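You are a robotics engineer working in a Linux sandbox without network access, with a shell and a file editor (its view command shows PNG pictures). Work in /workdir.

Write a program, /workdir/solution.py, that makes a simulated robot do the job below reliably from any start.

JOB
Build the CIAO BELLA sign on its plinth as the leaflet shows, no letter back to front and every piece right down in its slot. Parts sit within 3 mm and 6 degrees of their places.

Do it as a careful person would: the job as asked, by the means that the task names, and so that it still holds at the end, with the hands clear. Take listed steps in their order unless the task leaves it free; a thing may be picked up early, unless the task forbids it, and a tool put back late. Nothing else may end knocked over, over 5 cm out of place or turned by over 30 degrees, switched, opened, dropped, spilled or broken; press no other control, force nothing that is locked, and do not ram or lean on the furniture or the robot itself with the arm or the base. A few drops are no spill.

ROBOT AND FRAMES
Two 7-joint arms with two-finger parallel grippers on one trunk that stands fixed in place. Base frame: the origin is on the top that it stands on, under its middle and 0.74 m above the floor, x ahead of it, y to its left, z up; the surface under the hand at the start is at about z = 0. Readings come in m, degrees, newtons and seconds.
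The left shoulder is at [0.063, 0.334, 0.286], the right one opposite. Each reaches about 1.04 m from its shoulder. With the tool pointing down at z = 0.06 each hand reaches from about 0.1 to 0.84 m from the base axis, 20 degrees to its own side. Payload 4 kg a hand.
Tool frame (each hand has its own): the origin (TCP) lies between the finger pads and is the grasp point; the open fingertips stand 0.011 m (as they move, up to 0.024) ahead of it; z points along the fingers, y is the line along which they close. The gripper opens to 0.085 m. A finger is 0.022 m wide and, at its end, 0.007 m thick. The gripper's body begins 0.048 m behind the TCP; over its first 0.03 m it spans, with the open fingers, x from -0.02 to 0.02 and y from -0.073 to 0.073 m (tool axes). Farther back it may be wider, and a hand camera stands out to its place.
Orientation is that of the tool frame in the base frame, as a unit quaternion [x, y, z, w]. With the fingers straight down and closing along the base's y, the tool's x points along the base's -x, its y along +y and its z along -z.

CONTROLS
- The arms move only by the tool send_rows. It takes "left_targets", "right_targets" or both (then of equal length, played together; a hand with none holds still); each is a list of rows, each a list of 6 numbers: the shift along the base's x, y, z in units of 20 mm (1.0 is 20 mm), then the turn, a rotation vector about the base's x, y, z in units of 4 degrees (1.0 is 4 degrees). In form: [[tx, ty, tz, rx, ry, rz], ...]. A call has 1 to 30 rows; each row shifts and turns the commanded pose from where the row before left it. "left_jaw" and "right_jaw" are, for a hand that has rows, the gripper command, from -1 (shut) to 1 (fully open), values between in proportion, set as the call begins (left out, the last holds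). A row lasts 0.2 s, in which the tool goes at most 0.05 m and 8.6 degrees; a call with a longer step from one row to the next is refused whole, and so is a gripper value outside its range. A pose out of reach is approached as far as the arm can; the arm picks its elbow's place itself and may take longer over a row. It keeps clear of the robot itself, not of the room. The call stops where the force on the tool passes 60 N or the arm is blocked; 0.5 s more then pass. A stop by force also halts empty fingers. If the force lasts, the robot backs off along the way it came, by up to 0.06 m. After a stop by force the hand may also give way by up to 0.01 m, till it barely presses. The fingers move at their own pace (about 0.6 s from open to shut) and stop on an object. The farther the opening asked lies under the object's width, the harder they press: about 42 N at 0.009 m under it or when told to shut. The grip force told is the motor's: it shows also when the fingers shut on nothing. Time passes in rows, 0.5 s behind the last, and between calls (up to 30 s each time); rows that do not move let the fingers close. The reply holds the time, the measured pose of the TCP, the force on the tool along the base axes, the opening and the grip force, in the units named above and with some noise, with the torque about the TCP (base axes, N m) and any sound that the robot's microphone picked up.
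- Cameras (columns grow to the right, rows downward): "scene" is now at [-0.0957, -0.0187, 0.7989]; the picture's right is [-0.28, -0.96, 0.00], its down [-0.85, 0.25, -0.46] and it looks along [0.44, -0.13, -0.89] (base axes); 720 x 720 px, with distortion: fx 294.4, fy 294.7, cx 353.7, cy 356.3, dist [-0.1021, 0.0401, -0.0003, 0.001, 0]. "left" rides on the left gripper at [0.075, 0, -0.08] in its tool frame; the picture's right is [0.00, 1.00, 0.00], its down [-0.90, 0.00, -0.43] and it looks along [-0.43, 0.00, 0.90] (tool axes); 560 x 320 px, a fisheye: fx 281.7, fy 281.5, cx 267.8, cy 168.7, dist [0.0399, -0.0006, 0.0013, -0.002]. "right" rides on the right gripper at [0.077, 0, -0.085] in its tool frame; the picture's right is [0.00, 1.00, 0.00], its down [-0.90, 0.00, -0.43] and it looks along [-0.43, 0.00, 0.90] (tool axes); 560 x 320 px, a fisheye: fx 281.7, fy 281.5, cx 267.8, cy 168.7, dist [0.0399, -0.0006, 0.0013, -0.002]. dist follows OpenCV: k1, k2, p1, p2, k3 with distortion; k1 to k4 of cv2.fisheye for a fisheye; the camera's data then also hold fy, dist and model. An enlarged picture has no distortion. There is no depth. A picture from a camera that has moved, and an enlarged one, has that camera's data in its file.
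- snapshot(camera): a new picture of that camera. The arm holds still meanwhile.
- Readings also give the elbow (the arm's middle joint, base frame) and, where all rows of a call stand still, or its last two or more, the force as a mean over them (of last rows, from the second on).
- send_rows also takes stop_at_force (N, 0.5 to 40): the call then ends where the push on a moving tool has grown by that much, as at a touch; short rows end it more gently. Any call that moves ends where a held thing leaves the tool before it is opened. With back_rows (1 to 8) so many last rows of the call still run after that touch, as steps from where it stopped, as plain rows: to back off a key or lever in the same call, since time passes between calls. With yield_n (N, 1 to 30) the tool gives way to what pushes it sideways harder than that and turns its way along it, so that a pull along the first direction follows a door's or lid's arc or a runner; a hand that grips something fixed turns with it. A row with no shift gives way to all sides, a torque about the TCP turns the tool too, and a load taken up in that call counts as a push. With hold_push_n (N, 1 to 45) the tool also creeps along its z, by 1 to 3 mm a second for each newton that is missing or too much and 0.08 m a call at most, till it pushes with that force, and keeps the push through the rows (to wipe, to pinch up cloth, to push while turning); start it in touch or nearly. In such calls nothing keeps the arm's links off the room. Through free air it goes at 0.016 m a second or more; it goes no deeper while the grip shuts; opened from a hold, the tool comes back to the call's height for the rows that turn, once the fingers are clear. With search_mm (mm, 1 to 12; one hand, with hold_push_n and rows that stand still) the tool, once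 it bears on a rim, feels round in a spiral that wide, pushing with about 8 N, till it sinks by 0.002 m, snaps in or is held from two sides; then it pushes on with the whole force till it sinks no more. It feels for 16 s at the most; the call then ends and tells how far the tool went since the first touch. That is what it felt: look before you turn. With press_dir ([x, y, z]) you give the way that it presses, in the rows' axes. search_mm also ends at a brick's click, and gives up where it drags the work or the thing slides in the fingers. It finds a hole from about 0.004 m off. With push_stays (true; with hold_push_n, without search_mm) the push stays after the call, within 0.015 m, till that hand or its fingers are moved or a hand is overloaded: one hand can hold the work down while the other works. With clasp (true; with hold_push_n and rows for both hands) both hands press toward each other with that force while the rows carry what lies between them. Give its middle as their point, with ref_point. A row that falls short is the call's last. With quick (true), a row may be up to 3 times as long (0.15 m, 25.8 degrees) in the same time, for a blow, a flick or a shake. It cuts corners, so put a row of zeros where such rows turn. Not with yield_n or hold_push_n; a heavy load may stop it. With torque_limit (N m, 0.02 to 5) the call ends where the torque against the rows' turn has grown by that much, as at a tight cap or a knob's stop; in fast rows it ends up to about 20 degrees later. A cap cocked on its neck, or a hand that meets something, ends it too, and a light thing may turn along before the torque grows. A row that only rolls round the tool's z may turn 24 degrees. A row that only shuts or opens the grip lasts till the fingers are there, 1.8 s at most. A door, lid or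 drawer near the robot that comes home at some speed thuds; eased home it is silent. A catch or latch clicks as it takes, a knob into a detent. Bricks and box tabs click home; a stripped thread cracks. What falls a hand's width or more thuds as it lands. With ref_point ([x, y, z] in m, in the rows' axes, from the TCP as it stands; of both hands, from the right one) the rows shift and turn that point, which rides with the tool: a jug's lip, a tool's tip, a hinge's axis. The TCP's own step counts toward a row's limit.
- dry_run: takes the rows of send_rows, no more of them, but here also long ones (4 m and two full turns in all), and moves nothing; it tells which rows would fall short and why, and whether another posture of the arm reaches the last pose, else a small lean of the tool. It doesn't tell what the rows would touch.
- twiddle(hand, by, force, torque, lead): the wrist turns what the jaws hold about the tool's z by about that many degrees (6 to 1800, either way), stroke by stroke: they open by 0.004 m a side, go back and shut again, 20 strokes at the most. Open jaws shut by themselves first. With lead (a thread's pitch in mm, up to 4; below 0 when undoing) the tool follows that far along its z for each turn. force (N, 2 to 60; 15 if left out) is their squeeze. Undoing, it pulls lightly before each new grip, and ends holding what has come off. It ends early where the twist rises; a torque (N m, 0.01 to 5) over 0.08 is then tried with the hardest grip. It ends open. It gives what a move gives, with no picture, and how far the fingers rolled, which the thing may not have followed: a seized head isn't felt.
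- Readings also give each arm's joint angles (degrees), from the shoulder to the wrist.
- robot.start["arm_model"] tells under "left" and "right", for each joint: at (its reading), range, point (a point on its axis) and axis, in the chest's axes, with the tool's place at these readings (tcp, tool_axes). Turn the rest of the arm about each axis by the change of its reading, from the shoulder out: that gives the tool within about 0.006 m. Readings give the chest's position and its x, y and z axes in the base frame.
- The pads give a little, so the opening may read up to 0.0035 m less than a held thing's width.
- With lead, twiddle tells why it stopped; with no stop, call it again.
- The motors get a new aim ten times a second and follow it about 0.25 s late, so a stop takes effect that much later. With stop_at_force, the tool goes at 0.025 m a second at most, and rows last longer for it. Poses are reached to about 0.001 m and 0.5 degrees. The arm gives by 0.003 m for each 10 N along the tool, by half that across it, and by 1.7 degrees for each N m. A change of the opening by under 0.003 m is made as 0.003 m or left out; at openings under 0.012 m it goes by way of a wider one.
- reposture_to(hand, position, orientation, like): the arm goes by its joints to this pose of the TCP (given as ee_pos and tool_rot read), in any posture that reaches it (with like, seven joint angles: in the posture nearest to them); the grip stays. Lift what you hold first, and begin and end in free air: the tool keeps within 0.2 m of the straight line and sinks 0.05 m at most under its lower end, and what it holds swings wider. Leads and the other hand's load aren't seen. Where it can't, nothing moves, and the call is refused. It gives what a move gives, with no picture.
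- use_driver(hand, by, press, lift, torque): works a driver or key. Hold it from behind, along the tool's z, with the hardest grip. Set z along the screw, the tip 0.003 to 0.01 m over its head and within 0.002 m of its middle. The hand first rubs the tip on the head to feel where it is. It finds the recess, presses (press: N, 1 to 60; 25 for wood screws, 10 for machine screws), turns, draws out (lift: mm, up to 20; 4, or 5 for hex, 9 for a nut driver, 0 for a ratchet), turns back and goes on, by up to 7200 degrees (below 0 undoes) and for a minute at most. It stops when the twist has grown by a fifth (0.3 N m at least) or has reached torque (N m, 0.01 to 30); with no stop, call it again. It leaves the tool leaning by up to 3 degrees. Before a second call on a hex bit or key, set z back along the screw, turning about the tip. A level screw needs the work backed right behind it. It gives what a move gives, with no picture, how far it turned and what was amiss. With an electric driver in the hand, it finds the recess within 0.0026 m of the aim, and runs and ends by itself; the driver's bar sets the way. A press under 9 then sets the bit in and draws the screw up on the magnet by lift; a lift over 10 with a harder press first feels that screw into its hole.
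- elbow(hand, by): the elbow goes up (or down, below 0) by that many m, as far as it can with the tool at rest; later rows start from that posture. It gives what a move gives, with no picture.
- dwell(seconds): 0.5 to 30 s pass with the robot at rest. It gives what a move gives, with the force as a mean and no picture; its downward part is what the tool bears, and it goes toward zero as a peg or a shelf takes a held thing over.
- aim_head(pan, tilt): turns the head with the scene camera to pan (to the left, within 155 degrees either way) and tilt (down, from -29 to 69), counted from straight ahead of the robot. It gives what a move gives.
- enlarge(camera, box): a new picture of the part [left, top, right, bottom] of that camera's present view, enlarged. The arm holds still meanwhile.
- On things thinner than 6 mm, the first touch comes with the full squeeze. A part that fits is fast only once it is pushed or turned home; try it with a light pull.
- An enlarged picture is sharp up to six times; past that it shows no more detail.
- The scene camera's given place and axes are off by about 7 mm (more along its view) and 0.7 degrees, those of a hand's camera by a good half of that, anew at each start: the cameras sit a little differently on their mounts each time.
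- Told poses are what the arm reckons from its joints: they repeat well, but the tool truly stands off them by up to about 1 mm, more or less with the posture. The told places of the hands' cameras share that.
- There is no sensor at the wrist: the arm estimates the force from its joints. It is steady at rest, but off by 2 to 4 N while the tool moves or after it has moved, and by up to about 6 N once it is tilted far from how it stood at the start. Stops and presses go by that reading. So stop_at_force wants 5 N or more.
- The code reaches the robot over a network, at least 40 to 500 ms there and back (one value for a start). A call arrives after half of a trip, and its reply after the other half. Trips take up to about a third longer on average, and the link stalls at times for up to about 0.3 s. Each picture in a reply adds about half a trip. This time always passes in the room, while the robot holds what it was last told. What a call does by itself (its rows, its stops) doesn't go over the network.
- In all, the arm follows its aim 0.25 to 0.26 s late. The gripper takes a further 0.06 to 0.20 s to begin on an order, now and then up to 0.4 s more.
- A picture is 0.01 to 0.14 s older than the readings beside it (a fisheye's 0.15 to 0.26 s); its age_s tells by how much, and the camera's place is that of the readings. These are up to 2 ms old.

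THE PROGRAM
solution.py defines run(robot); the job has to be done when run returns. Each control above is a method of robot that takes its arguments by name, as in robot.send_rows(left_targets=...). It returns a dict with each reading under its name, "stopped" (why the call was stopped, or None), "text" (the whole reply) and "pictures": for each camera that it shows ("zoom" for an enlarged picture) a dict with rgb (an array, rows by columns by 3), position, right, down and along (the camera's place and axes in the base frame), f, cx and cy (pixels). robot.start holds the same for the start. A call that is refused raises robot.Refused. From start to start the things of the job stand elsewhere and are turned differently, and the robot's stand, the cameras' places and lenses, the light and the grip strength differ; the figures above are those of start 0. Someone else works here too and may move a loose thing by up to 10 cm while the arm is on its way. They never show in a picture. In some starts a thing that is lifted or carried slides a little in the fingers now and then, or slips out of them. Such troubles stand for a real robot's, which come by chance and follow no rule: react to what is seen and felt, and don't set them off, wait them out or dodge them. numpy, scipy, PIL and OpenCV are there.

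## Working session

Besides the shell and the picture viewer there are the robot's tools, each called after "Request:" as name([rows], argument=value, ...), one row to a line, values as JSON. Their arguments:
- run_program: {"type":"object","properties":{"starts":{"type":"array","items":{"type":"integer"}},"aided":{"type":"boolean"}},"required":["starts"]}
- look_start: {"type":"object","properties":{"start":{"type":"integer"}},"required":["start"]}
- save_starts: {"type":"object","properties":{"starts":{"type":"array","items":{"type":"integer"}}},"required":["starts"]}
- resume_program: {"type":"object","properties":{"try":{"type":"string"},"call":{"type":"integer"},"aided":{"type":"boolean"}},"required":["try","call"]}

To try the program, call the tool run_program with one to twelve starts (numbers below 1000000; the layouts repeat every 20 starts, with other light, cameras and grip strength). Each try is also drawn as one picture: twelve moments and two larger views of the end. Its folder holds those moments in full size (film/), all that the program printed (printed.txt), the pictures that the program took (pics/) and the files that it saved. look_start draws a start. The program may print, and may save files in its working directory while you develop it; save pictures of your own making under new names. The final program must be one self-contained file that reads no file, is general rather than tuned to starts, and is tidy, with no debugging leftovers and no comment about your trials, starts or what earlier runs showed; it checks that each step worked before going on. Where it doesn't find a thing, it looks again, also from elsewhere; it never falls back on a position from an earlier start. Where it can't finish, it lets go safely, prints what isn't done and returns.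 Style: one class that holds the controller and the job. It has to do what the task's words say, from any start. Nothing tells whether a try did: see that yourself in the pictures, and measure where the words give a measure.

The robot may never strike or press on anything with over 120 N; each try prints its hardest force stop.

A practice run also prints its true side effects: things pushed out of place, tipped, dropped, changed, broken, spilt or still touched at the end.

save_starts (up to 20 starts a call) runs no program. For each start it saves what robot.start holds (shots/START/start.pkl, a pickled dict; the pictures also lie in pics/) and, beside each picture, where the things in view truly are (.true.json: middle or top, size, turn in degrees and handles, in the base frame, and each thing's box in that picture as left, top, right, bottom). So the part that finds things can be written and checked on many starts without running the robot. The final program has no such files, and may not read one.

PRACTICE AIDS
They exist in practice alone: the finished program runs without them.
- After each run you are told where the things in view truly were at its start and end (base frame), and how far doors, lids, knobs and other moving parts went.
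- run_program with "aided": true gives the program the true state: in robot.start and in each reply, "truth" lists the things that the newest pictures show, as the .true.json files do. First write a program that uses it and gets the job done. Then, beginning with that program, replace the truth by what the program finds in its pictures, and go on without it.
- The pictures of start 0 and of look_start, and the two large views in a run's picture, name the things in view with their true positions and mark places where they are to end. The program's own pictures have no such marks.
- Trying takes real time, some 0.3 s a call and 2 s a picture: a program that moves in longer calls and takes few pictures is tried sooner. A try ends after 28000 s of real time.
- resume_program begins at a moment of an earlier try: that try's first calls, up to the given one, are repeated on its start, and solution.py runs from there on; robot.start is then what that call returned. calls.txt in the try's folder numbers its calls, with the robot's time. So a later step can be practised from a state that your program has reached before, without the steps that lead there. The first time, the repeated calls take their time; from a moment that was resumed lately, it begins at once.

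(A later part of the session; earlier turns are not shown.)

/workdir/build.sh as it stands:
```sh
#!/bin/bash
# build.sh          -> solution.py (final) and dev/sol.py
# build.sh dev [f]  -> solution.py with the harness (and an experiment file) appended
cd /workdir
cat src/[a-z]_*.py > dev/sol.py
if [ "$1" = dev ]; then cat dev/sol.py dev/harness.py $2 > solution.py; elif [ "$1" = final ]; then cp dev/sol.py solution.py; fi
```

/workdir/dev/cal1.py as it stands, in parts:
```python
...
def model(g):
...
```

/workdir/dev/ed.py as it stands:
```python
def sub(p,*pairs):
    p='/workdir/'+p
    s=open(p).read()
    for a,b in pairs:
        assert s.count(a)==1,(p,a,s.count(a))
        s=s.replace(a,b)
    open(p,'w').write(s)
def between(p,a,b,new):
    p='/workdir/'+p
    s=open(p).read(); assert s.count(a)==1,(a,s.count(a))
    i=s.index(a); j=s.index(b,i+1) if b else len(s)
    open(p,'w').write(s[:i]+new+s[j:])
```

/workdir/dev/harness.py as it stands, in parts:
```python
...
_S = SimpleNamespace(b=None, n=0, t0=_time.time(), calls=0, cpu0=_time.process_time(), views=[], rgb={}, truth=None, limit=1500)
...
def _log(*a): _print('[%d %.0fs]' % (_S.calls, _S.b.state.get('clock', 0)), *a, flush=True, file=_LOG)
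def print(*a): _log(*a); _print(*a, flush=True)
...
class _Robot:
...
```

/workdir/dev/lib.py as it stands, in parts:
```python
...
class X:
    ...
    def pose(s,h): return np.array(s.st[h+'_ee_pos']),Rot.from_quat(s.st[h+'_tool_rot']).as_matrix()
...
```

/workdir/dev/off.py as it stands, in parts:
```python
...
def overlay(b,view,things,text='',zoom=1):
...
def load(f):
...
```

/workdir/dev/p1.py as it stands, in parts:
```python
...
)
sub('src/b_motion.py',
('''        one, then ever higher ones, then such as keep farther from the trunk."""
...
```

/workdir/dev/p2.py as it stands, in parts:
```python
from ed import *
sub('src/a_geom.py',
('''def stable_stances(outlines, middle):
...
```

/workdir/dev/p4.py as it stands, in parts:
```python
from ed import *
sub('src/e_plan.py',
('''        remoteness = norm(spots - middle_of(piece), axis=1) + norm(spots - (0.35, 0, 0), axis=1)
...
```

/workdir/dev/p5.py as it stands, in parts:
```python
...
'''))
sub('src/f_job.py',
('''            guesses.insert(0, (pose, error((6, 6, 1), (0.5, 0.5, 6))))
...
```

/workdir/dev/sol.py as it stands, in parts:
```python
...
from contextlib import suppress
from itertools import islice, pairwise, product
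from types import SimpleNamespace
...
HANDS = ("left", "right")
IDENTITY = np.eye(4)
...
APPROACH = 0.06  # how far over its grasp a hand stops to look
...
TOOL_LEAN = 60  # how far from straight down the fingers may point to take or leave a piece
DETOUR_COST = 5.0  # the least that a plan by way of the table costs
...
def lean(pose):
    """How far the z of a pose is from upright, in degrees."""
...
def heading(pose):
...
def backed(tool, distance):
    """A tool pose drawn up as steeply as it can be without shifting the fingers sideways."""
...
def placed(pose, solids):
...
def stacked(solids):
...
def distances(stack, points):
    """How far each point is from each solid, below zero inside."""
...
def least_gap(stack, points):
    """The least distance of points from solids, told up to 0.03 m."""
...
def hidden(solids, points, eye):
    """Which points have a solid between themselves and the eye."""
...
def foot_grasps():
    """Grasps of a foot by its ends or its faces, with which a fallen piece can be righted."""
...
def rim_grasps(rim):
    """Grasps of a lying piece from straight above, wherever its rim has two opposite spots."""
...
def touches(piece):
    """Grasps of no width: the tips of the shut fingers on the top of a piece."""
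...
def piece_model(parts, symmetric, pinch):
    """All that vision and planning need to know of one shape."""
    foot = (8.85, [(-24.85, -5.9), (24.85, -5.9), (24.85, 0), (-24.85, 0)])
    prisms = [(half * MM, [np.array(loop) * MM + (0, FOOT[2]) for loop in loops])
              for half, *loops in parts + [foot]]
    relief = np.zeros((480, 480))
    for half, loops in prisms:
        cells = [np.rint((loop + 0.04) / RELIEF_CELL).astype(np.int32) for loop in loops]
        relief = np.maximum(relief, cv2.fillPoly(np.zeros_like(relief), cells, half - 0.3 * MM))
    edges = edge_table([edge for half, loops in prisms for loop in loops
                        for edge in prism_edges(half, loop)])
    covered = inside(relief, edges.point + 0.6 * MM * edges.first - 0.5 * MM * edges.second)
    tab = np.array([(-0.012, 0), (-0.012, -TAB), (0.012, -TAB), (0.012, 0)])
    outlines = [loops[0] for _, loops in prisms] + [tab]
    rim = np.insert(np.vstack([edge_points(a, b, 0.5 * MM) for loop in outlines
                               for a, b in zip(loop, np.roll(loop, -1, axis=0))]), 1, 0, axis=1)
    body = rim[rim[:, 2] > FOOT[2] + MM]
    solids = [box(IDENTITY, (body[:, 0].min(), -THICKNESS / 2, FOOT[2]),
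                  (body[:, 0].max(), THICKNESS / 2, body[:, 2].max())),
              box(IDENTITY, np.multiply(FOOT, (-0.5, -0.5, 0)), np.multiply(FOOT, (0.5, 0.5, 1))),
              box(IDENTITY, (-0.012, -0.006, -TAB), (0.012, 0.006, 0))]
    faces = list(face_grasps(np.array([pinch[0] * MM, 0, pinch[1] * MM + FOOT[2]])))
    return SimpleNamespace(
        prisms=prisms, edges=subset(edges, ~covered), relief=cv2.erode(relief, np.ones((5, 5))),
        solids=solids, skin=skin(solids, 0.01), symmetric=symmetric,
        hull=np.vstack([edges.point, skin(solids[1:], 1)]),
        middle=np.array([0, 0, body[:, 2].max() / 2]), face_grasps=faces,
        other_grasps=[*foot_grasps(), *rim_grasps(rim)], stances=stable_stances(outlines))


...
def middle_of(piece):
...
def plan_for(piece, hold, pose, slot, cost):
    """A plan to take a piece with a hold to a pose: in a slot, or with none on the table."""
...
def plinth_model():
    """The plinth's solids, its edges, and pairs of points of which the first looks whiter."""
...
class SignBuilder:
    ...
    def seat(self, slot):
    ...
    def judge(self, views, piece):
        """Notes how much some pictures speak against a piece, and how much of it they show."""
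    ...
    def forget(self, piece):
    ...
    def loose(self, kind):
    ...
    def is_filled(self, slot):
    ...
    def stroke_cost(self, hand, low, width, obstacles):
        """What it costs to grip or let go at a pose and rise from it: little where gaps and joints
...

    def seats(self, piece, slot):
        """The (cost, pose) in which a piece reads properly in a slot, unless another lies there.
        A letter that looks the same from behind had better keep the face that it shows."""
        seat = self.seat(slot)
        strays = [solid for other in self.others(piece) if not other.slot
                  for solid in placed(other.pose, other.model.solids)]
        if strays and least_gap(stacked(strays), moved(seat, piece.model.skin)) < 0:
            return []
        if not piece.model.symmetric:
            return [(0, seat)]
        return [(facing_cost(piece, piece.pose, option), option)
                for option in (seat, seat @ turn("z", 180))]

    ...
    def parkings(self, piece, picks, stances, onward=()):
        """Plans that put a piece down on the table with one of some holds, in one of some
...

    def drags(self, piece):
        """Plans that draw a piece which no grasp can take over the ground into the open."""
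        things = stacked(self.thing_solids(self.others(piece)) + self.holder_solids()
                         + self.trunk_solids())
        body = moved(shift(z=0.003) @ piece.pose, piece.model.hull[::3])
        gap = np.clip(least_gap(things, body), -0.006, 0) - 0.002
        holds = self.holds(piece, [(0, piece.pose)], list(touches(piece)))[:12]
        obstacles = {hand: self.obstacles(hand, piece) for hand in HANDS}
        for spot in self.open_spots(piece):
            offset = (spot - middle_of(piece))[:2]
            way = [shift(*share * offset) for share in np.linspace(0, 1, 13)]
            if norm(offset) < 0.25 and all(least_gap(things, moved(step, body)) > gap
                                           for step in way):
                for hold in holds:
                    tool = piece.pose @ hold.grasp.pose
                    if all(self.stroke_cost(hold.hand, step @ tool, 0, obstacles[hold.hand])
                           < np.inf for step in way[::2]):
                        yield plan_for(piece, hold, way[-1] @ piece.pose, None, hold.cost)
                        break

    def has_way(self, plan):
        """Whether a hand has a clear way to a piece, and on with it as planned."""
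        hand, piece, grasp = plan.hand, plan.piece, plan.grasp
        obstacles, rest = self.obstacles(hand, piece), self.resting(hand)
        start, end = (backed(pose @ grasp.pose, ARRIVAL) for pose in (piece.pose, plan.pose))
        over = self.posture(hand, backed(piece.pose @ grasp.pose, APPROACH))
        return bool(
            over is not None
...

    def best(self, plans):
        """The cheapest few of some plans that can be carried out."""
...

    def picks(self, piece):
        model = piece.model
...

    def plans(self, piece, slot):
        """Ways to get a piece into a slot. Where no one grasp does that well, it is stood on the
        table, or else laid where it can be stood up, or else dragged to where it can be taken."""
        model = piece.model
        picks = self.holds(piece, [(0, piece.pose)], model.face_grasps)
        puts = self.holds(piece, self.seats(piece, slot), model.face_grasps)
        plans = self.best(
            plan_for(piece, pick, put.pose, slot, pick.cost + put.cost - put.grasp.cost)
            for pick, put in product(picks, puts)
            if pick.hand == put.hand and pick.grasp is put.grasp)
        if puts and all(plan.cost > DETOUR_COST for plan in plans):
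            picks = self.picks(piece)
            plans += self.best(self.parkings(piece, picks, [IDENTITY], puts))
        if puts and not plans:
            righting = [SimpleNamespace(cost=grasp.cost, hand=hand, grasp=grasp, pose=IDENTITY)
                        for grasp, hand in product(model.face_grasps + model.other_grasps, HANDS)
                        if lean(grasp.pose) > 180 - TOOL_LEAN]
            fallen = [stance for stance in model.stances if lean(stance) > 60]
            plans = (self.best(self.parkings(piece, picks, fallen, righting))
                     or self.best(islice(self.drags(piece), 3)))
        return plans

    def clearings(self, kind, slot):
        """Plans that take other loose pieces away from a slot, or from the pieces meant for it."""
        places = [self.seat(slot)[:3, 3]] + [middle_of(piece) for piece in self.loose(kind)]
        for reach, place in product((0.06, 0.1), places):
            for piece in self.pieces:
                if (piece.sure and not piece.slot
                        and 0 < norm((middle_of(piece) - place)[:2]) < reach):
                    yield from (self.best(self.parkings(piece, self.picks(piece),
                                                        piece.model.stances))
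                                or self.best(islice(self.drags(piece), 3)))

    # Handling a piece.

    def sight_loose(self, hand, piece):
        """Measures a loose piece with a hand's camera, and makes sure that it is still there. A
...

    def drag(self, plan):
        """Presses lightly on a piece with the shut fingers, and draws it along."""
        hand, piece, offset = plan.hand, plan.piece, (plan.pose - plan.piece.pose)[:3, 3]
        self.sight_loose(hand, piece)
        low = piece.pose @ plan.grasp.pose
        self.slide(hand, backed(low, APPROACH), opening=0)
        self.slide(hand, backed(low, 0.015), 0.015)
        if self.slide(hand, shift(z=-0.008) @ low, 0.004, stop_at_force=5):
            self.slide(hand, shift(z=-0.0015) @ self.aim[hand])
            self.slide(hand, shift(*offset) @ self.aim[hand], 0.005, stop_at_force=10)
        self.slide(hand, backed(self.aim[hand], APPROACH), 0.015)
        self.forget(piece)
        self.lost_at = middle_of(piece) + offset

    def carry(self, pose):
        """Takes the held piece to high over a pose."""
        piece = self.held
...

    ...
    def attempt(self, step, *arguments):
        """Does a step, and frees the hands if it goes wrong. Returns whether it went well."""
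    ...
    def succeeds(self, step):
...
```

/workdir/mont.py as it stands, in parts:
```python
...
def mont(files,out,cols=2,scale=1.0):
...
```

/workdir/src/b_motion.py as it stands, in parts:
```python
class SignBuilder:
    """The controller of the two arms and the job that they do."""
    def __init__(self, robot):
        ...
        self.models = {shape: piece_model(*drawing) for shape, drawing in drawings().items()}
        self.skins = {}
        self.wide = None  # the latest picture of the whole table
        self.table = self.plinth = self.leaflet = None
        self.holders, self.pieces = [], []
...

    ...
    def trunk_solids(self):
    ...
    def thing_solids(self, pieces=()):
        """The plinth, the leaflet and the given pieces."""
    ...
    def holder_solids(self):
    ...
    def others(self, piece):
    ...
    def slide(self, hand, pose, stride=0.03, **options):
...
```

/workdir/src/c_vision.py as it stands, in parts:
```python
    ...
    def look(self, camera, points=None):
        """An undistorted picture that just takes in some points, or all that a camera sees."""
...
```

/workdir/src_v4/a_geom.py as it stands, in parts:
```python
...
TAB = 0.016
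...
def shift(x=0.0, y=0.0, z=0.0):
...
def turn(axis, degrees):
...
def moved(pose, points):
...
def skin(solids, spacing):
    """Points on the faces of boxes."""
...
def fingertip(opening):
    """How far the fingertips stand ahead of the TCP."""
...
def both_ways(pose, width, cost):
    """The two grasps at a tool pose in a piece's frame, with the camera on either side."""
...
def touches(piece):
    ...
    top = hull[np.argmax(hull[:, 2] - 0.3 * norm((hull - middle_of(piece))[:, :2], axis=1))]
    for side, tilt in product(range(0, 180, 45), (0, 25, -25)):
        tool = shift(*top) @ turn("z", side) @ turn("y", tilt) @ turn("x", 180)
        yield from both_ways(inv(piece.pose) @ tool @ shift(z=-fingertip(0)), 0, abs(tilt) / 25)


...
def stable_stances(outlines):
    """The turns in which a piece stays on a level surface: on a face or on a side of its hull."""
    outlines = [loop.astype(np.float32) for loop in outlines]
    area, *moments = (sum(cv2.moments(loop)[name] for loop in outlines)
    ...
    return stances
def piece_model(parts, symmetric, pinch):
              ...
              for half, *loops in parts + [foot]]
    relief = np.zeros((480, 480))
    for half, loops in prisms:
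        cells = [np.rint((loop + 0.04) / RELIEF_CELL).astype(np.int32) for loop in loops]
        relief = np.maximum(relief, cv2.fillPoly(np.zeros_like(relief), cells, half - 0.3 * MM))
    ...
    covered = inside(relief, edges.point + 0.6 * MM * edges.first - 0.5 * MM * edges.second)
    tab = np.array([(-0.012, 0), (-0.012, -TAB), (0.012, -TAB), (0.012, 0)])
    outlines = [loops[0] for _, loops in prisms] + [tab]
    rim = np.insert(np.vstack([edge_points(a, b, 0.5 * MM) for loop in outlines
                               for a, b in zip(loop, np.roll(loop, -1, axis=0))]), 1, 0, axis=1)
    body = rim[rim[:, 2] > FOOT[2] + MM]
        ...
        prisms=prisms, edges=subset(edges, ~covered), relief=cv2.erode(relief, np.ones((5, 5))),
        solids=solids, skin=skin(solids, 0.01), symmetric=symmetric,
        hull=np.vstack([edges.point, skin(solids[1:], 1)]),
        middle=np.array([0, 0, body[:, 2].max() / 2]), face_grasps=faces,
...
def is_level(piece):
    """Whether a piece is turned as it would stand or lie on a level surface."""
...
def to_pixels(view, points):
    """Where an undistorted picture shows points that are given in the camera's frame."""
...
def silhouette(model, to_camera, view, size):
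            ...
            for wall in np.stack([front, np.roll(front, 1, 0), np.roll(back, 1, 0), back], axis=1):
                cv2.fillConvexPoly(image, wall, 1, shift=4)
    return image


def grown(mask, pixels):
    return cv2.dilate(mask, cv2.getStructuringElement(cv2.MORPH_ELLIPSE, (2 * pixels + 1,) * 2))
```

```bash
cd /workdir; awk '/DROP blue/{p=1} p' runs/017_start11/log.txt | grep -v "survey\|reposture\|  check" | cut -c1-200 | head -14; cd dev; python - <<'P'
from off import *
import glob,re
def one(d,c,i=0):
    fs=sorted(glob.glob(d+'/dbg/*.pkl'))
    k=[k for k,f in enumerate(fs) if 'look' in f and int(re.search(r'look(\d+)',f).group(1))<=c][-1]
    f=fs[k+1] if 'look' not in fs[k+1] else fs[k]
    b,m=load(f); v=(getattr(m,'views',None) or [m.view])[i]
    return cv2.resize(overlay(b,v,[m.piece] if hasattr(m,'piece') else [],'%s %s %s'%(d[-7:],v.camera,v.call)),(560,560))
ims=[one('../runs/017_start1',252),one('../runs/017_start1',258),one('../runs/017_start19',177),one('../runs/017_start19',183),one('../runs/017_start11',87),one('../runs/017_start11',114)]
mont(ims,'../pics/a.png',3,1)
P
```

```text
[490 1232s] DROP blue I (295.0 26.4 128.3 h-84.1 l9.3)
[492 1235s]   forget blue I (295.0 26.4 128.2 h-84.1 l9.3) d0.16 s0.98
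[492 1235s] Setback: the blue I slipped out of the fingers.
[498 1244s]   rec upright scene 498 [0.295 0.085 0.06 ] blue C h95 l0 d0.65 | blue A h89 l0 d0.66 | blue O h94 l0 d0.69
[498 1244s]   rec fallen scene 498 [0.295 0.085 0.06 ] blue I h-95 l102 d0.31 | blue I h-78 l102 d0.48 | blue I h12 l90 d0.53
[498 1244s]   rec leaning scene 498 [0.295 0.085 0.06 ] blue I h-96 l102 d0.36 | blue I h31 l67 d0.45 | blue I h89 l30 d0.47
[498 1244s]   + scene blue I (299.1 71.5 51.1 h-94.6 l102.1) d0.31 s0.89 
[499 1244s] TRUTH
[499 1244s] plans 0 cpu 2 blue I (299.1 71.5 51.1 h-94.6 l102.1) d0.31 s0.89
[499 1244s] Setback: no hand can get at the blue I.
[502 1244s] TRUTH
[502 1244s] plans 0 cpu 2 blue I (299.1 71.5 51.1 h-94.6 l102.1) d0.31 s0.89
[502 1244s] Setback: no hand can get at the blue I.
[505 1244s] TRUTH
```

View /workdir/pics/a.png

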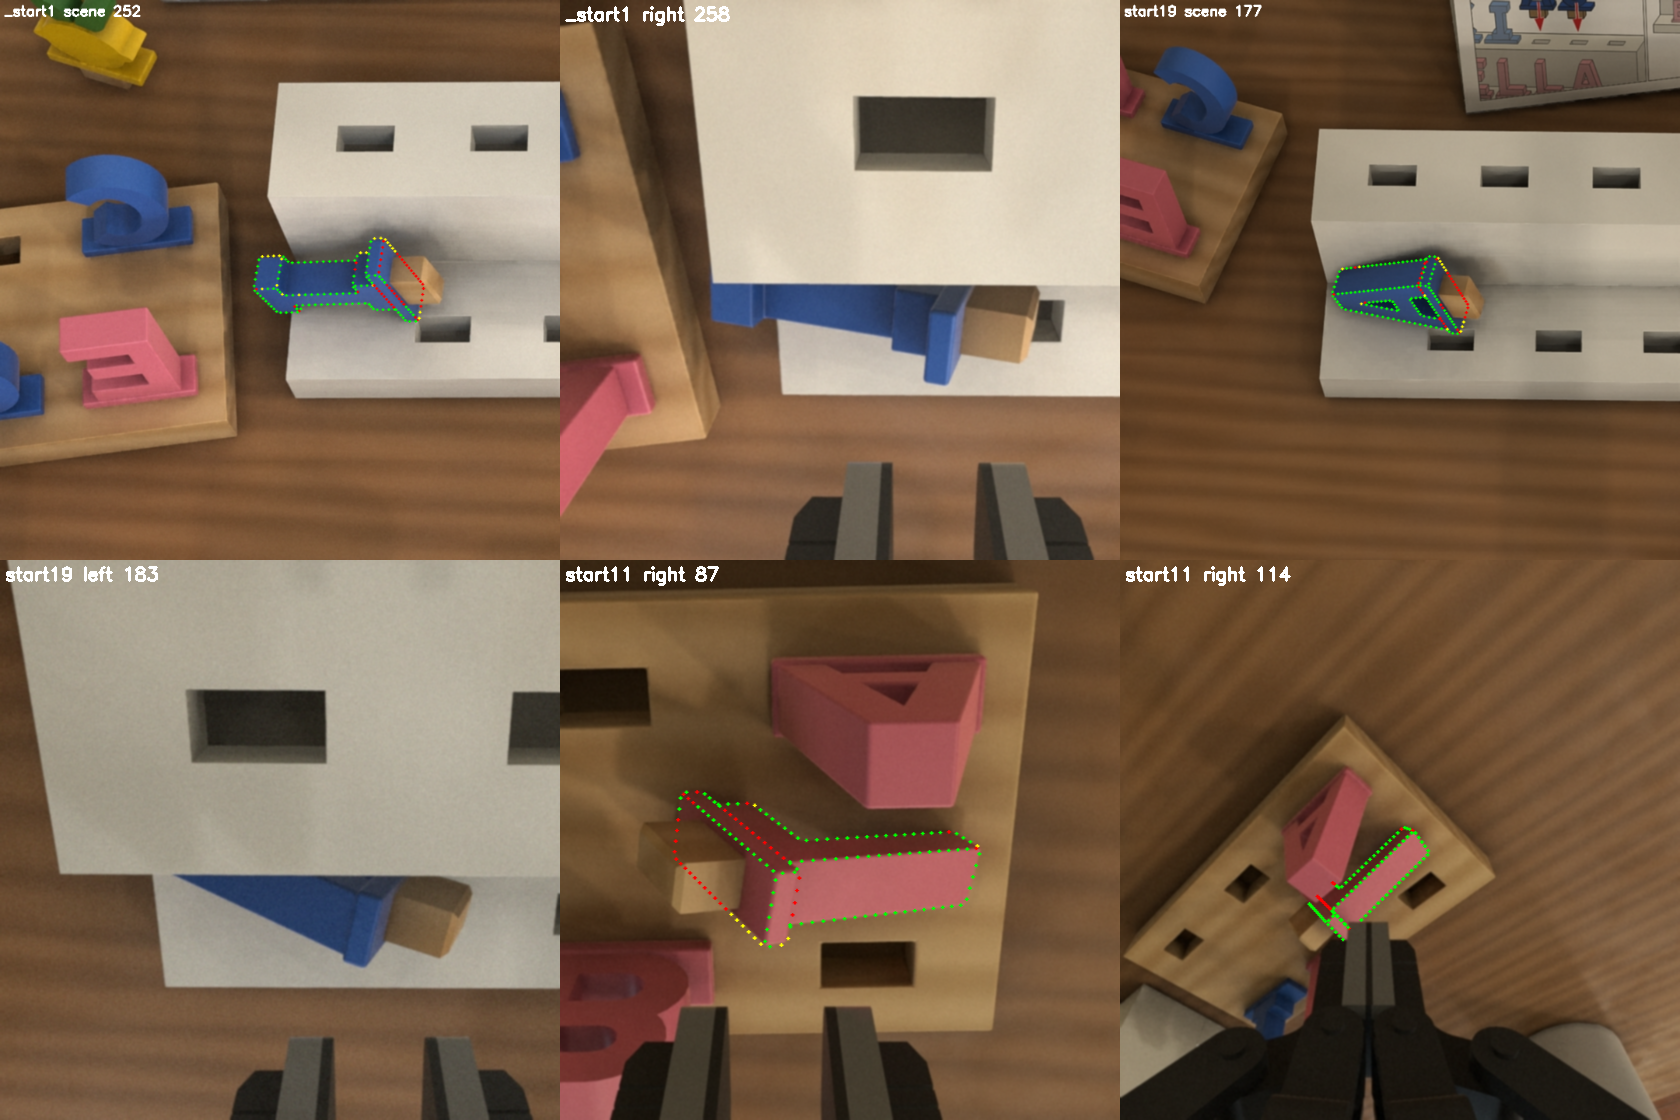

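```bash
cd /workdir; grep -n -B4 -A3 "left the tool\|slipped" runs/016_start20/log.txt | cut -c1-220 | head -30; echo; grep -n -B5 -A2 "left the tool" runs/017_start0/log.txt | cut -c1-200 | head -60; for d in runs/014_* runs/016_* runs/017_*; do python3 - $d/log.txt <<'P'
import sys,re
import numpy as np
n=0;o=[]
for l in open(sys.argv[1]):
    n+='APPROACH True' in l
    m=re.search(r'held d(\S+) slid \[(.*?)\] \[(.*?)\]',l)
    if m:
        v=np.array(m.group(2).split(),float); a=np.array(m.group(3).split(),float)
        if np.abs(v).max()>3.5 or np.abs(a).max()>4: o.append('%d:%.0fmm/%.0fd'%(n,np.abs(v).max(),np.abs(a).max()))
print(sys.argv[1][5:-8],n,*o)
P
done
```

```text
101-[222 440s] reposture left True [ 18.  44. -38.  85.  29.  61.  28.] -> [40. 38.  0. 86.  0. 56. 50.]
102-[223 440s] APPROACH True pink A (460.2 -0.4 16.0 h90.0 l0.0) d0.07 s0.94 left lean 0 w16 cost 1.8 ('low', 4) [40. 38.  1. 86. -0. 56. 51.]
103-[224 440s]   loose pink A (461.3 -1.1 16.0 h89.8 l0.1) d0.10 s1.00 moved [-0.7 -1.1 -0. ]
104-[227 446s]   follow  off [ 0.4  0.2 -0. ] F [1.3, 0.5, 1.0] w 0.016 42.5 1.6s
105:[230 449s] stop: stopped in row 7 (left hand): the held thing left the tool; the commanded pose is now the measured one
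106-[230 451s]   forget pink A (362.8 -146.4 155.0 h90.0 l0.0) d0.10 s1.00
107:[230 451s] Setback: the pink A slipped out of the fingers.
108-[233 461s] reposture left True [ 29. -16.  77. 100.  16.  84.  13.] -> [-65.   0.   0.  98.   0.  82.  32.]
109-[235 461s] survey (506.0 -214.0 0.0 h-102.0 l0.0) 0.73 (378.0 194.0 0.0 h64.0 l0.0) 0.72 (218.0 -502.0 0.0 h116.0 l0.0) 0.58
110-[236 461s]   rec upright scene 236 [ 0.427 -0.094  0.03 ] pink A h89 l0 d0.20 | pink A h124 l0 d0.41 | pink A h37 l0 d0.43

45-[79 195s]   + scene pink A (314.8 -685.7 9.0 h4.4 l90.3) d0.03 s1.00 
46-[80 195s] TRUTH
47-[83 212s] APPROACH True pink A (314.8 -685.7 9.0 h4.4 l90.3) d0.03 s1.00 right lean 35 w50 cost 12.1 (380.0 -650.0 16.0 h120.0 l0.0) [-36.  31.   0. 136. 113.  28.  20.]
48-[84 212s]   loose pink A (313.2 -686.2 8.7 h3.9 l89.9) d0.05 s1.00 moved [-1.7  0.3 -0.3]
49-[87 220s]   follow  off [ 0.   0.2 -0. ] F [2.4, 0.0, 2.5] w 0.05 41.8 2.0s
50:[90 222s] stop: stopped in row 28 (right hand): the held thing left the tool; the commanded pose is now the measured one
51-[90 230s]   forget pink A (371.8 -693.9 121.5 h139.7 l15.0) d0.05 s1.00
52-[90 230s] Setback: the pink A slipped out of the fingers.
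--
70-[110 280s]   rec fallen right 110 [ 0.389 -0.745  0.03 ] pink A h49 l91 d0.16 | pink A h40 l2 d0.51 | pink A h85 l3 d0.57
71-[110 280s]   + right pink A (378.6 -744.1 10.0 h48.6 l91.2) d0.16 s1.00 
72-[113 295s] APPROACH True pink A (378.6 -744.1 10.0 h48.6 l91.2) d0.16 s1.00 right lean 1 w24 cost 9.7 (364.0 -677.7 9.0 h150.0 l90.0) [-67.  43. -23.  90.  20.  52.  -4.]
73-[114 295s]   loose pink A (379.0 -744.9 9.1 h48.5 l91.1) d0.10 s1.00 moved [-0.4 -0.9  0.8]
74-[117 303s]   follow  off [-0.4  0.2  0.5] F [-0.3, -0.4, 0.7] w 0.0239 41.9 2.0s
75:[120 305s] stop: stopped in row 1 (right hand): the held thing left the tool; the commanded pose is now the measured one
76-[120 307s]   forget pink A (378.5 -745.0 105.5 h49.4 l91.3) d0.10 s1.00
77-[120 307s] Setback: the pink A slipped out of the fingers.
014_start14 15 12:4mm/8d
014_start2 11 4:6mm/5d 9:6mm/1d
014_start4 17 12:4mm/13d 13:4mm/10d
014_start9 11 3:6mm/4d
016_start20 15 3:4mm/3d 8:4mm/0d 9:4mm/0d
016_start26 14 1:13mm/0d 5:4mm/3d
016_start27 12
016_start35 12
016_start36 11 2:5mm/1d 4:6mm/1d 6:2mm/5d 8:6mm/1d 9:6mm/0d
016_start37 11
016_start38 12
016_start39 11 1:4mm/1d 7:5mm/1d
017_start0 15 8:5mm/12d 9:4mm/2d 15:6mm/1d
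017_start1 15
017_start11 17 9:4mm/0d 10:4mm/1d
017_start16 14 2:8mm/1d
017_start17 15 9:1mm/6d 9:3mm/10d 9:3mm/10d
017_start19 18 17:5mm/2d
017_start3 10
017_start7 11
```

```bash
cd /workdir/dev; python - <<'P'
from ed import *
sub('src/a_geom.py',
('''    relief = np.zeros((480, 480))
    for half, loops in prisms:
''','''    tab = np.array([(-0.012, 0), (-0.012, -TAB), (0.012, -TAB), (0.012, 0)])
    relief = np.zeros((480, 480))
    for half, loops in prisms + [(0.006, [tab])]:
'''),
('''    tab = np.array([(-0.012, 0), (-0.012, -TAB), (0.012, -TAB), (0.012, 0)])
    outlines =''','''    outlines ='''),
('''        solids=solids, skin=skin(solids, 0.01), symmetric=symmetric,
''','''        solids=solids, skin=skin(solids, 0.01), tab=skin(solids[2:], 1), symmetric=symmetric,
'''),
('''                cv2.fillConvexPoly(image, wall, 1, shift=4)
''','''                cv2.fillConvexPoly(image, wall, 1, shift=4)
    if inv(to_camera)[2, 3] < 0:
        tab = np.rint(16 * to_pixels(view, moved(to_camera, model.tab))).astype(np.int32)
        cv2.fillConvexPoly(image, cv2.convexHull(tab), 0, shift=4)
'''),
('''    for side, tilt in product(range(0, 180, 45), (0, 25, -25)):
        tool = shift(*top) @ turn("z", side) @ turn("y", tilt) @ turn("x", 180)
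        yield from both_ways(inv(piece.pose) @ tool @ shift(z=-fingertip(0)), 0, abs(tilt) / 25)
''','''    top[:2] = hull[hull[:, 2] > top[2] - 0.002, :2].mean(axis=0) if is_level(piece) else top[:2]
    for side, tilt in product(range(0, 180, 30), (0, 25, -25)):
        tool = shift(*top) @ turn("z", side) @ turn("y", tilt) @ turn("x", 180)
        yield from both_ways(inv(piece.pose) @ tool @ shift(z=-fingertip(0)), 0, abs(tilt) / 25)
'''))
P
sed -n '/^def touches/,/^# The shapes/p' ../src/a_geom.py
```

```text
def touches(piece):
    """Grasps of no width: the tips of the shut fingers on the top of a piece."""
    hull = moved(piece.pose, piece.model.hull)
    top = hull[np.argmax(hull[:, 2] - 0.3 * norm((hull - middle_of(piece))[:, :2], axis=1))]
    top[:2] = hull[hull[:, 2] > top[2] - 0.002, :2].mean(axis=0) if is_level(piece) else top[:2]
    for side, tilt in product(range(0, 180, 30), (0, 25, -25)):
        tool = shift(*top) @ turn("z", side) @ turn("y", tilt) @ turn("x", 180)
        yield from both_ways(inv(piece.pose) @ tool @ shift(z=-fingertip(0)), 0, abs(tilt) / 25)


# The shapes of the kit.
```

```bash
cd /workdir/dev; python - <<'P'
from ed import *
sub('src/a_geom.py',
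('''    top = hull[np.argmax(hull[:, 2] - 0.3 * norm((hull - middle_of(piece))[:, :2], axis=1))]
    top[:2] = hull[hull[:, 2] > top[2] - 0.002, :2].mean(axis=0) if is_level(piece) else top[:2]
''','''    top = hull[hull[:, 2] > hull[:, 2].max() - 0.002].mean(axis=0)
'''))
sub('src/b_motion.py',('''        self.skins = {}
''','''        self.skins = {}
        self.chance = np.random.default_rng(0)
'''))
between('src/e_plan.py','    def drags(self, piece):','    def has_way(self, plan):','''    def drags(self, piece):
        """Plans that draw a piece over the ground toward more room, or topple it. Chance has a
        share in their cost, so that what has not worked is not done again and again."""
        things = stacked(self.thing_solids(self.others(piece)) + self.holder_solids()
                         + self.trunk_solids())
        body = moved(shift(z=0.003) @ piece.pose, piece.model.hull[::3])
        gap = np.clip(least_gap(things, body), -0.006, 0) - 0.002
        holds = self.picks(piece, list(touches(piece)))[:12]
        obstacles = {hand: self.obstacles(hand, piece) for hand in HANDS}
        for angle in range(0, 360, 30):
            direction = turn("z", heading(self.plinth.pose) + angle)[:3, 0]
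            way = list(takewhile(lambda step: least_gap(things, moved(step, body)) > gap,
                                 (shift(*0.01 * count * direction) for count in range(1, 7))))
            for hold in holds if len(way) > 1 else ():
                tool = piece.pose @ hold.grasp.pose
                if all(self.stroke_cost(hold.hand, step @ tool, 0, obstacles[hold.hand]) < np.inf
                       for step in way[1::2]):
                    over = moved(way[-1], middle_of(piece)) + (0, 0, 0.03)
                    merit = (20 * distances(things, over[None]).min()
                             + abs(direction @ piece.pose[:3, 1]) + self.chance.random())
                    yield plan_for(piece, hold, way[-1] @ piece.pose, None, hold.cost - merit)
                    break

''')
between('src/e_plan.py','    def picks(self, piece):',None,'''    def plans(self, piece, slot):
        """Ways to get a piece into a slot. Where no one grasp does that well, it is stood on the
        table, or else laid where it can be stood up."""
        model = piece.model
        picks = self.picks(piece, model.face_grasps)
        puts = self.holds(piece, self.seats(piece, slot), model.face_grasps)
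        plans = self.best(
            plan_for(piece, pick, put.pose, slot, pick.cost + put.cost - put.grasp.cost)
            for pick, put in product(picks, puts)
            if pick.hand == put.hand and pick.grasp is put.grasp)
        if puts and all(plan.cost > DETOUR_COST for plan in plans):
            picks = self.picks(piece, model.grasps)
            plans += self.best(self.parkings(piece, picks, [IDENTITY], puts))
        if puts and not plans:
            righting = [SimpleNamespace(cost=grasp.cost, hand=hand, grasp=grasp, pose=IDENTITY)
                        for grasp, hand in product(model.grasps, HANDS)
                        if lean(grasp.pose) > 180 - TOOL_LEAN]
            fallen = [stance for stance in model.stances if lean(stance) > 60]
            plans = self.best(self.parkings(piece, picks, fallen, righting))
        return plans

    def clearings(self, kind, slot):
        """Plans for when there are no others: they take the loose pieces that are next to a slot
        or to the pieces meant for it, and lastly those themselves, to where there is room."""
        wanted = self.loose(kind)
        places = stacked([solid for pose in [self.seat(slot)] + [piece.pose for piece in wanted]
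                          for solid in placed(pose, wanted[0].model.solids)])
        near = [piece for piece in self.pieces if piece.sure and not piece.slot
                and distances(places, moved(piece.pose, piece.model.skin)).min() < 0.04]
        for piece in sorted(near, key=lambda piece: piece.kind == kind):
            picks = self.picks(piece, piece.model.grasps)
            yield from self.best(self.parkings(piece, picks, piece.model.stances))
        yield from self.best(plan for piece in near if lean(piece.pose) > 10
                             for plan in self.drags(piece))
''')
sub('src/e_plan.py',('''    def seats(self, piece, slot):''','''    def picks(self, piece, grasps):
        """The holds that take a piece from where it is; those cost more whose camera is kept
        from seeing it."""
        holds = self.holds(piece, [(0, piece.pose)], grasps)
        body, things = moved(shift(z=0.003) @ piece.pose, piece.model.skin), self.thing_solids()
        for hold in holds:
            eye = backed(piece.pose @ hold.grasp.pose, APPROACH) @ self.camera_mount[hold.hand]
            hold.cost += 4 * hidden(things, body, eye[:3, 3]).mean()
        return sorted(holds, key=lambda hold: hold.cost)

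    def seats(self, piece, slot):'''))
sub('src/a_geom.py',('''        other_grasps=[*foot_grasps(), *rim_grasps(rim)], stances''','''        grasps=[*faces, *foot_grasps(), *rim_grasps(rim)], stances'''),
('from itertools import islice, pairwise, product','from itertools import islice, pairwise, product, takewhile'))
between('src/f_job.py','    def drag(self, plan):','    def carry(self, pose):','''    def drag(self, plan):
        """Presses lightly on a piece with the shut fingers, and draws it along."""
        hand, piece, offset = plan.hand, plan.piece, (plan.pose - plan.piece.pose)[:3, 3]
        self.sight_loose(hand, piece)
        low = piece.pose @ plan.grasp.pose
        self.slide(hand, backed(low, APPROACH), opening=0)
        self.slide(hand, backed(low, 0.015), 0.015)
        if self.slide(hand, shift(z=-0.008) @ low, 0.004, stop_at_force=5):
            self.slide(hand, shift(*offset) @ self.aim[hand], 0.003, hold_push_n=5,
                       press_dir=[0, 0, -1])
        self.slide(hand, backed(self.aim[hand], APPROACH), 0.015)
        self.forget(piece)
        self.lost_at = middle_of(piece) + offset

''')
P
cd ..; awk 'length>100' src/*.py; grep -n "other_grasps\|\.picks(" -r src dev/*.py | grep -v "^dev/sol.py"; ./build.sh; cat > dev/t22.py <<'P'
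# plan from the state of a dump: t22.py RUNDIR call kind step index
from off import *
import glob,re
def state(d,c):
    fs=sorted(glob.glob(d+'/dbg/*.pkl'))
    k=[k for k,f in enumerate(fs) if 'look' in f and int(re.search(r'look(\d+)',f).group(1))<=c][-1]
    return load(fs[k+1] if 'look' not in fs[k+1] else fs[k])
def P(pose): return '(%.1f %.1f %.1f h%.1f l%.1f)' % (*(pose[:3, 3] * 1e3), heading(pose), lean(pose))
if __name__=='__main__':
  for d,c,kind,slot in [('017_start1',252,'blue I',('high',2)),('017_start19',177,'blue A',('high',3)),('017_start11',114,'pink L',('low',2)),('017_start11',498,'blue I',('high',2))]:
    b,m=state('../runs/'+d,c); t=time.time(); old=m.piece.doubt; b.judge(m.views,m.piece)
    print(d,'doubt %.2f -> %.2f'%(old,m.piece.doubt))
    plans=[q for p in b.loose(kind) if lean(p.pose)>10 for q in b.plans(p,slot)]
    for q in plans or islice(b.clearings(kind,slot),4):
        print('  ',q.piece.kind,P(q.piece.pose),q.hand,'w%.0f lean%.0f cost %.2f'%(q.grasp.width*1e3,180-lean(q.piece.pose@q.grasp.pose),q.cost),P(q.pose),'%.0fs'%(time.time()-t))
P
cd dev; python t22.py
```

```text
src/e_plan.py:104:        holds = self.picks(piece, list(touches(piece)))[:12]
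src/e_plan.py:142:        picks = self.picks(piece, model.face_grasps)
src/e_plan.py:149:            picks = self.picks(piece, model.grasps)
src/e_plan.py:168:            picks = self.picks(piece, piece.model.grasps)
dev/p1.py:53:('''        other_grasps=[*foot_grasps(), *rim_grasps(rim)])
dev/p1.py:54:''','''        other_grasps=[*foot_grasps(), *rim_grasps(rim)],
dev/p2.py:13:('''        other_grasps=[*foot_grasps(), *rim_grasps(rim)],
dev/p2.py:15:''','''        other_grasps=[*foot_grasps(), *rim_grasps(rim)], stances=stable_stances(outlines))
dev/p2.py:105:        return self.holds(piece, [(0, piece.pose)], model.face_grasps + model.other_grasps)
dev/p2.py:118:            picks = self.picks(piece)
dev/p2.py:122:                        for grasp, hand in product(model.face_grasps + model.other_grasps, HANDS)
dev/p2.py:136:                    yield from (self.best(self.parkings(piece, self.picks(piece),
017_start1 doubt 0.30 -> 0.15
   pink E (201.6 240.9 19.8 h98.7 l0.2) right w16 lean0 cost 3.61 (481.7 382.5 19.5 h-150.0 l51.4) 7s
   pink E (201.6 240.9 19.8 h98.7 l0.2) left w16 lean22 cost 4.04 (380.0 410.0 16.0 h-90.0 l0.0) 7s
   pink E (201.6 240.9 19.8 h98.7 l0.2) left w16 lean22 cost 4.04 (380.0 410.0 16.0 h120.0 l0.0) 7s
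   blue I (237.3 122.3 51.1 h-95.3 l103.1) right w0 lean0 cost -2.31 (177.3 122.5 51.1 h-95.3 l103.1) 9s
017_start19 doubt 0.24 -> 0.09
   blue A (288.1 55.0 51.1 h-104.4 l107.1) left w0 lean0 cost -1.83 (228.1 54.9 51.1 h-104.4 l107.1) 4s
   blue A (288.1 55.0 51.1 h-104.4 l107.1) left w0 lean0 cost -1.65 (236.1 24.9 51.1 h-104.4 l107.1) 4s
   blue A (288.1 55.0 51.1 h-104.4 l107.1) left w0 lean0 cost -0.97 (236.1 84.9 51.1 h-104.4 l107.1) 4s
017_start11 doubt 0.11 -> 0.10
   pink A (379.1 -359.3 19.8 h91.4 l0.2) right w16 lean0 cost 2.36 (380.0 -500.0 16.0 h30.0 l0.0) 5s
   pink A (379.1 -359.3 19.8 h91.4 l0.2) right w16 lean0 cost 2.36 (380.0 -500.0 16.0 h60.0 l0.0) 5s
   pink A (379.1 -359.3 19.8 h91.4 l0.2) right w16 lean0 cost 2.36 (380.0 -500.0 16.0 h90.0 l0.0) 5s
   pink B (301.2 -292.6 21.0 h-88.4 l0.3) right w16 lean0 cost 3.27 (500.0 -340.0 16.0 h0.0 l0.0) 7s
017_start11 doubt 0.31 -> 0.18
```

```bash
cd /workdir/dev; python - <<'P'
from ed import *
sub('src/a_geom.py',
('''    for side, tilt in product(range(0, 180, 30), (0, 25, -25)):
        tool = shift(*top) @ turn("z", side) @ turn("y", tilt) @ turn("x", 180)
        yield from both_ways(inv(piece.pose) @ tool @ shift(z=-fingertip(0)), 0, abs(tilt) / 25)
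''','''    for side, tilt, aside in product(range(0, 360, 30), (0, 25), (0, 0.007)):
        tips = shift(*top) @ turn("z", side) @ shift(aside) @ turn("y", tilt) @ turn("x", 180)
        yield from both_ways(inv(piece.pose) @ tips @ shift(z=-fingertip(0)), 0, tilt / 25 + aside)
'''))
sub('src/e_plan.py',('''            yield from self.best(self.parkings(piece, picks, piece.model.stances))
''','''            yield from self.best(self.parkings(piece, picks, [IDENTITY])
                                 or self.parkings(piece, picks, piece.model.stances))
'''))
P
cd ..; awk 'length>100' src/*.py; ./build.sh; cd dev; python t22.py; sed -n 1,12p ../runs/017_start19/calls.txt | cut -c1-200; grep -n "^16[89]\|^17[0-8]" ../runs/017_start19/calls.txt | cut -c1-160
```

```text
017_start1 doubt 0.30 -> 0.15
   pink E (201.6 240.9 19.8 h98.7 l0.2) left w16 lean22 cost 4.04 (380.0 410.0 16.0 h-90.0 l0.0) 3s
   pink E (201.6 240.9 19.8 h98.7 l0.2) left w16 lean22 cost 4.04 (380.0 410.0 16.0 h120.0 l0.0) 3s
   pink E (201.6 240.9 19.8 h98.7 l0.2) left w16 lean22 cost 4.04 (380.0 410.0 16.0 h-120.0 l0.0) 3s
   blue I (237.3 122.3 51.1 h-95.3 l103.1) right w0 lean0 cost -2.40 (177.3 122.5 51.1 h-95.3 l103.1) 5s
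017_start19 doubt 0.24 -> 0.09
   blue A (288.1 55.0 51.1 h-104.4 l107.1) left w0 lean0 cost -1.83 (228.1 54.9 51.1 h-104.4 l107.1) 5s
   blue A (288.1 55.0 51.1 h-104.4 l107.1) left w0 lean0 cost -1.65 (236.1 24.9 51.1 h-104.4 l107.1) 5s
   blue A (288.1 55.0 51.1 h-104.4 l107.1) left w0 lean0 cost -0.97 (236.1 84.9 51.1 h-104.4 l107.1) 5s
017_start11 doubt 0.11 -> 0.10
   pink A (379.1 -359.3 19.8 h91.4 l0.2) right w16 lean0 cost 2.36 (380.0 -500.0 16.0 h30.0 l0.0) 2s
   pink A (379.1 -359.3 19.8 h91.4 l0.2) right w16 lean0 cost 2.36 (380.0 -500.0 16.0 h60.0 l0.0) 2s
   pink A (379.1 -359.3 19.8 h91.4 l0.2) right w16 lean0 cost 2.36 (380.0 -500.0 16.0 h90.0 l0.0) 2s
   pink B (301.2 -292.6 21.0 h-88.4 l0.3) right w16 lean0 cost 3.27 (500.0 -340.0 16.0 h0.0 l0.0) 3s
017_start11 doubt 0.31 -> 0.18
   blue I (299.1 71.5 51.1 h-94.6 l102.1) left w0 lean0 cost 0.23 (247.2 101.6 51.1 h-94.6 l102.1) 4s
   blue I (299.1 71.5 51.1 h-94.6 l102.1) left w0 lean0 cost 0.54 (269.1 123.5 51.1 h-94.6 l102.1) 4s
   blue I (299.1 71.5 51.1 h-94.6 l102.1) left w0 lean0 cost 1.27 (299.2 131.5 51.1 h-94.6 l102.1) 4s
1 1.8 s aim_head
2 2.7 s send_rows
3 4.0 s send_rows
4 4.3 s dry_run
5 9.1 s send_rows
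6 9.4 s dry_run
7 14.1 s send_rows
8 19.3 s reposture_to
9 19.5 s enlarge
10 20.0 s enlarge
11 21.6 s enlarge
12 23.3 s enlarge
168:168 340.7 s send_rows
169:169 342.6 s send_rows
170:170 344.1 s send_rows
171:171 345.6 s send_rows
172:172 345.9 s dry_run
173:173 349.8 s send_rows
174:174 355.2 s reposture_to
175:175 355.4 s enlarge
176:176 355.8 s enlarge
177:177 358.9 s enlarge
178:178 369.0 s enlarge
```

```bash
cd /workdir; for p in "1 244 253" "11 67 75" "11 492 499"; do set -- $p; awk -v a=$2 -v b=$3 '$1>=a && $1<=b {printf "%s:%s ", $1, $4}' runs/017_start$1/calls.txt; echo; done
cat > dev/x_resume.py <<'P'


# ---- experiment: go on from the dump that follows the resumed call
import glob as _gl
_CASES = {(1, 558): ('017_start1', 250, 'blue I', ('high', 2)), (19, 355): ('017_start19', 175, 'blue A', ('high', 3)),
          (11, 158): ('017_start11', 72, 'pink L', ('low', 2)), (11, 1244): ('017_start11', 496, 'blue I', ('high', 2))}
def run(robot):
    n = int(_os.path.basename(_os.getcwd()).split('start')[-1].split('_')[0]); clock = robot.start['clock']
    d, call, kind, slot = min(((abs(k[1] - clock), v) for k, v in _CASES.items() if k[0] == n))[1]
    r = _Robot(robot); r.start = _pk.load(open('/workdir/shots/%d/start.pkl' % (n % 20), 'rb'))
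    b = _S.b = SignBuilder(r); lens = b.lens
    class U(_pk.Unpickler):
        def persistent_load(s, pid): return b.models[pid[1]] if pid[0] == 'model' else None
    dump, _ = U(open(_gl.glob('/workdir/runs/%s/dbg/*look%03d.pkl' % (d, call))[0], 'rb')).load()
    vars(b).update(dump); b.lens = {c: lens[c] | b.lens[c] for c in lens}; b.plinth.model = plinth_model()
    _S.calls = call - 1; _S.limit = clock + 800; tries = 0
    try:
        b.succeeds(b.take_stock)
        while not b.is_filled(slot) and tries < 14:
            tries += 1 if b.attempt(b.move_piece, kind, slot) else 2
            b.succeeds(b.take_stock)
        print(kind, 'SEATED' if b.is_filled(slot) else 'FAILED', tries)
    except Exception: _log(_tb.format_exc()); print(_tb.format_exc()[-330:])
P
./build.sh dev dev/x_resume.py
```

```text
244:dry_run 245:send_rows 246:reposture_to 247:enlarge 248:enlarge 249:enlarge 250:enlarge 251:dry_run 252:send_rows 253:reposture_to 
67:send_rows 68:send_rows 69:dry_run 70:send_rows 71:enlarge 72:enlarge 73:enlarge 74:enlarge 75:enlarge 
492:dry_run 493:send_rows 494:reposture_to 495:enlarge 496:enlarge 497:enlarge 498:enlarge 499:enlarge 
```

Request:
resume_program(try="017_start19", call=174)

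```text
start 19: the program ran to its end; ended at 550 s after 93 calls; force stops 0; side effects: none; picture: runs/018_start19/film.png
truly, at the start (base frame, m): pink b letter middle [0.289, -0.391, 0.046], turned -105.0 degrees; pink e letter middle [0.341, 0.224, 0.046], turned 72.0 degrees; pink l letter middle [0.379, -0.346, 0.046], turned -105.0 degrees; pink l letter middle [0.433, 0.266, 0.046], turned 72.0 degrees; pink a letter middle [0.343, -0.477, 0.046], turned -105.0 degrees; wooden lemon middle [0.183, -0.383, 0.036], turned 54.0 degrees; blue c letter middle [0.412, 0.202, 0.046], turned 72.0 degrees; blue i letter middle [0.307, -0.326, 0.046], turned -105.0 degrees; blue a letter middle [0.382, 0.354, 0.046], turned -108.0 degrees; blue o letter middle [0.361, 0.289, 0.046], turned -108.0 degrees; wooden lemon middle [0.216, 0.265, 0.036], turned -17.0 degrees; leaflet middle [0.563, -0.138, 0.133], turned -81.0 degrees; slotted letter holder middle [0.325, -0.401, 0.011], turned -105.0 degrees; stepped sign plinth middle [0.308, -0.06, 0.046], turned -90.0 degrees; slotted letter holder middle [0.397, 0.278, 0.011], turned -108.0 degrees
truly, at the end (base frame, m): pink b letter middle [0.289, -0.391, 0.046], turned -105.0 degrees; pink e letter middle [0.341, 0.224, 0.046], turned 72.0 degrees; pink l letter middle [0.379, -0.346, 0.046], turned -105.0 degrees; pink l letter middle [0.433, 0.266, 0.046], turned 72.0 degrees; pink a letter middle [0.275, -0.176, 0.05], turned 90.0 degrees; wooden lemon middle [0.183, -0.383, 0.036], turned 54.0 degrees; blue c letter middle [0.412, 0.202, 0.046], turned 72.0 degrees; blue i letter middle [0.307, -0.326, 0.046], turned -105.0 degrees; blue a letter middle [0.337, -0.089, 0.116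], turned 90.0 degrees; blue o letter middle [0.361, 0.289, 0.046], turned -108.0 degrees; wooden lemon middle [0.216, 0.265, 0.036], turned -17.0 degrees; slotted letter holder middle [0.325, -0.401, 0.011], turned -105.0 degrees
blue A SEATED 4
```

Request:
resume_program(try="017_start1", call=246)

```text
start 1: the program ran to its end; ended at 872 s after 139 calls; force stops 0; side effects: none; picture: runs/019_start1/film.png
truly, at the start (base frame, m): pink b letter middle [0.19, -0.354, 0.046], turned -101.0 degrees; pink e letter middle [0.201, 0.24, 0.046], turned 98.0 degrees; pink l letter middle [0.276, -0.301, 0.046], turned -101.0 degrees; pink l letter middle [0.266, 0.317, 0.046], turned 98.0 degrees; pink a letter middle [0.251, -0.434, 0.046], turned -101.0 degrees; wooden lemon middle [0.358, -0.447, 0.036], turned -147.0 degrees; blue c letter middle [0.275, 0.25, 0.046], turned 98.0 degrees; blue i letter middle [0.202, -0.287, 0.046], turned -101.0 degrees; blue a letter middle [0.183, 0.375, 0.046], turned -82.0 degrees; blue o letter middle [0.192, 0.307, 0.046], turned -82.0 degrees; wooden lemon middle [0.374, 0.281, 0.036], turned -108.0 degrees; leaflet middle [0.513, 0.052, 0.133], turned -89.0 degrees; stepped sign plinth middle [0.258, -0.01, 0.046], turned -90.0 degrees; slotted letter holder middle [0.229, 0.312, 0.011], turned -82.0 degrees; slotted letter holder middle [0.226, -0.361, 0.011], turned -101.0 degrees
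truly, at the end (base frame, m): pink b letter middle [0.189, -0.354, 0.046], turned -101.0 degrees; pink e letter middle [0.381, 0.411, 0.04], turned -90.0 degrees; pink l letter middle [0.225, -0.01, 0.05], turned -91.0 degrees; pink l letter middle [0.178, 0.154, 0.009], turned -31.0 degrees; pink a letter middle [0.251, -0.434, 0.046], turned -101.0 degrees; wooden lemon middle [0.358, -0.447, 0.036], turned -147.0 degrees; blue c letter middle [0.275, 0.25, 0.046], turned 98.0 degrees; blue i letter middle [0.287, 0.019, 0.116], turned 90.0 degrees; blue a letter middle [0.183, 0.375, 0.046], turned -82.0 degrees; blue o letter middle [0.192, 0.307, 0.046], turned -82.0 degrees; wooden lemon middle [0.374, 0.281, 0.036], turned -108.0 degrees; square green bottle middle [0.214, -0.885, 0.05], turned -70.0 degrees; slotted letter holder middle [0.226, -0.361, 0.011], turned -101.0 degrees; square yellow bottle middle [0.319, -0.885, 0.05], turned -82.0 degrees
blue I SEATED 6
```

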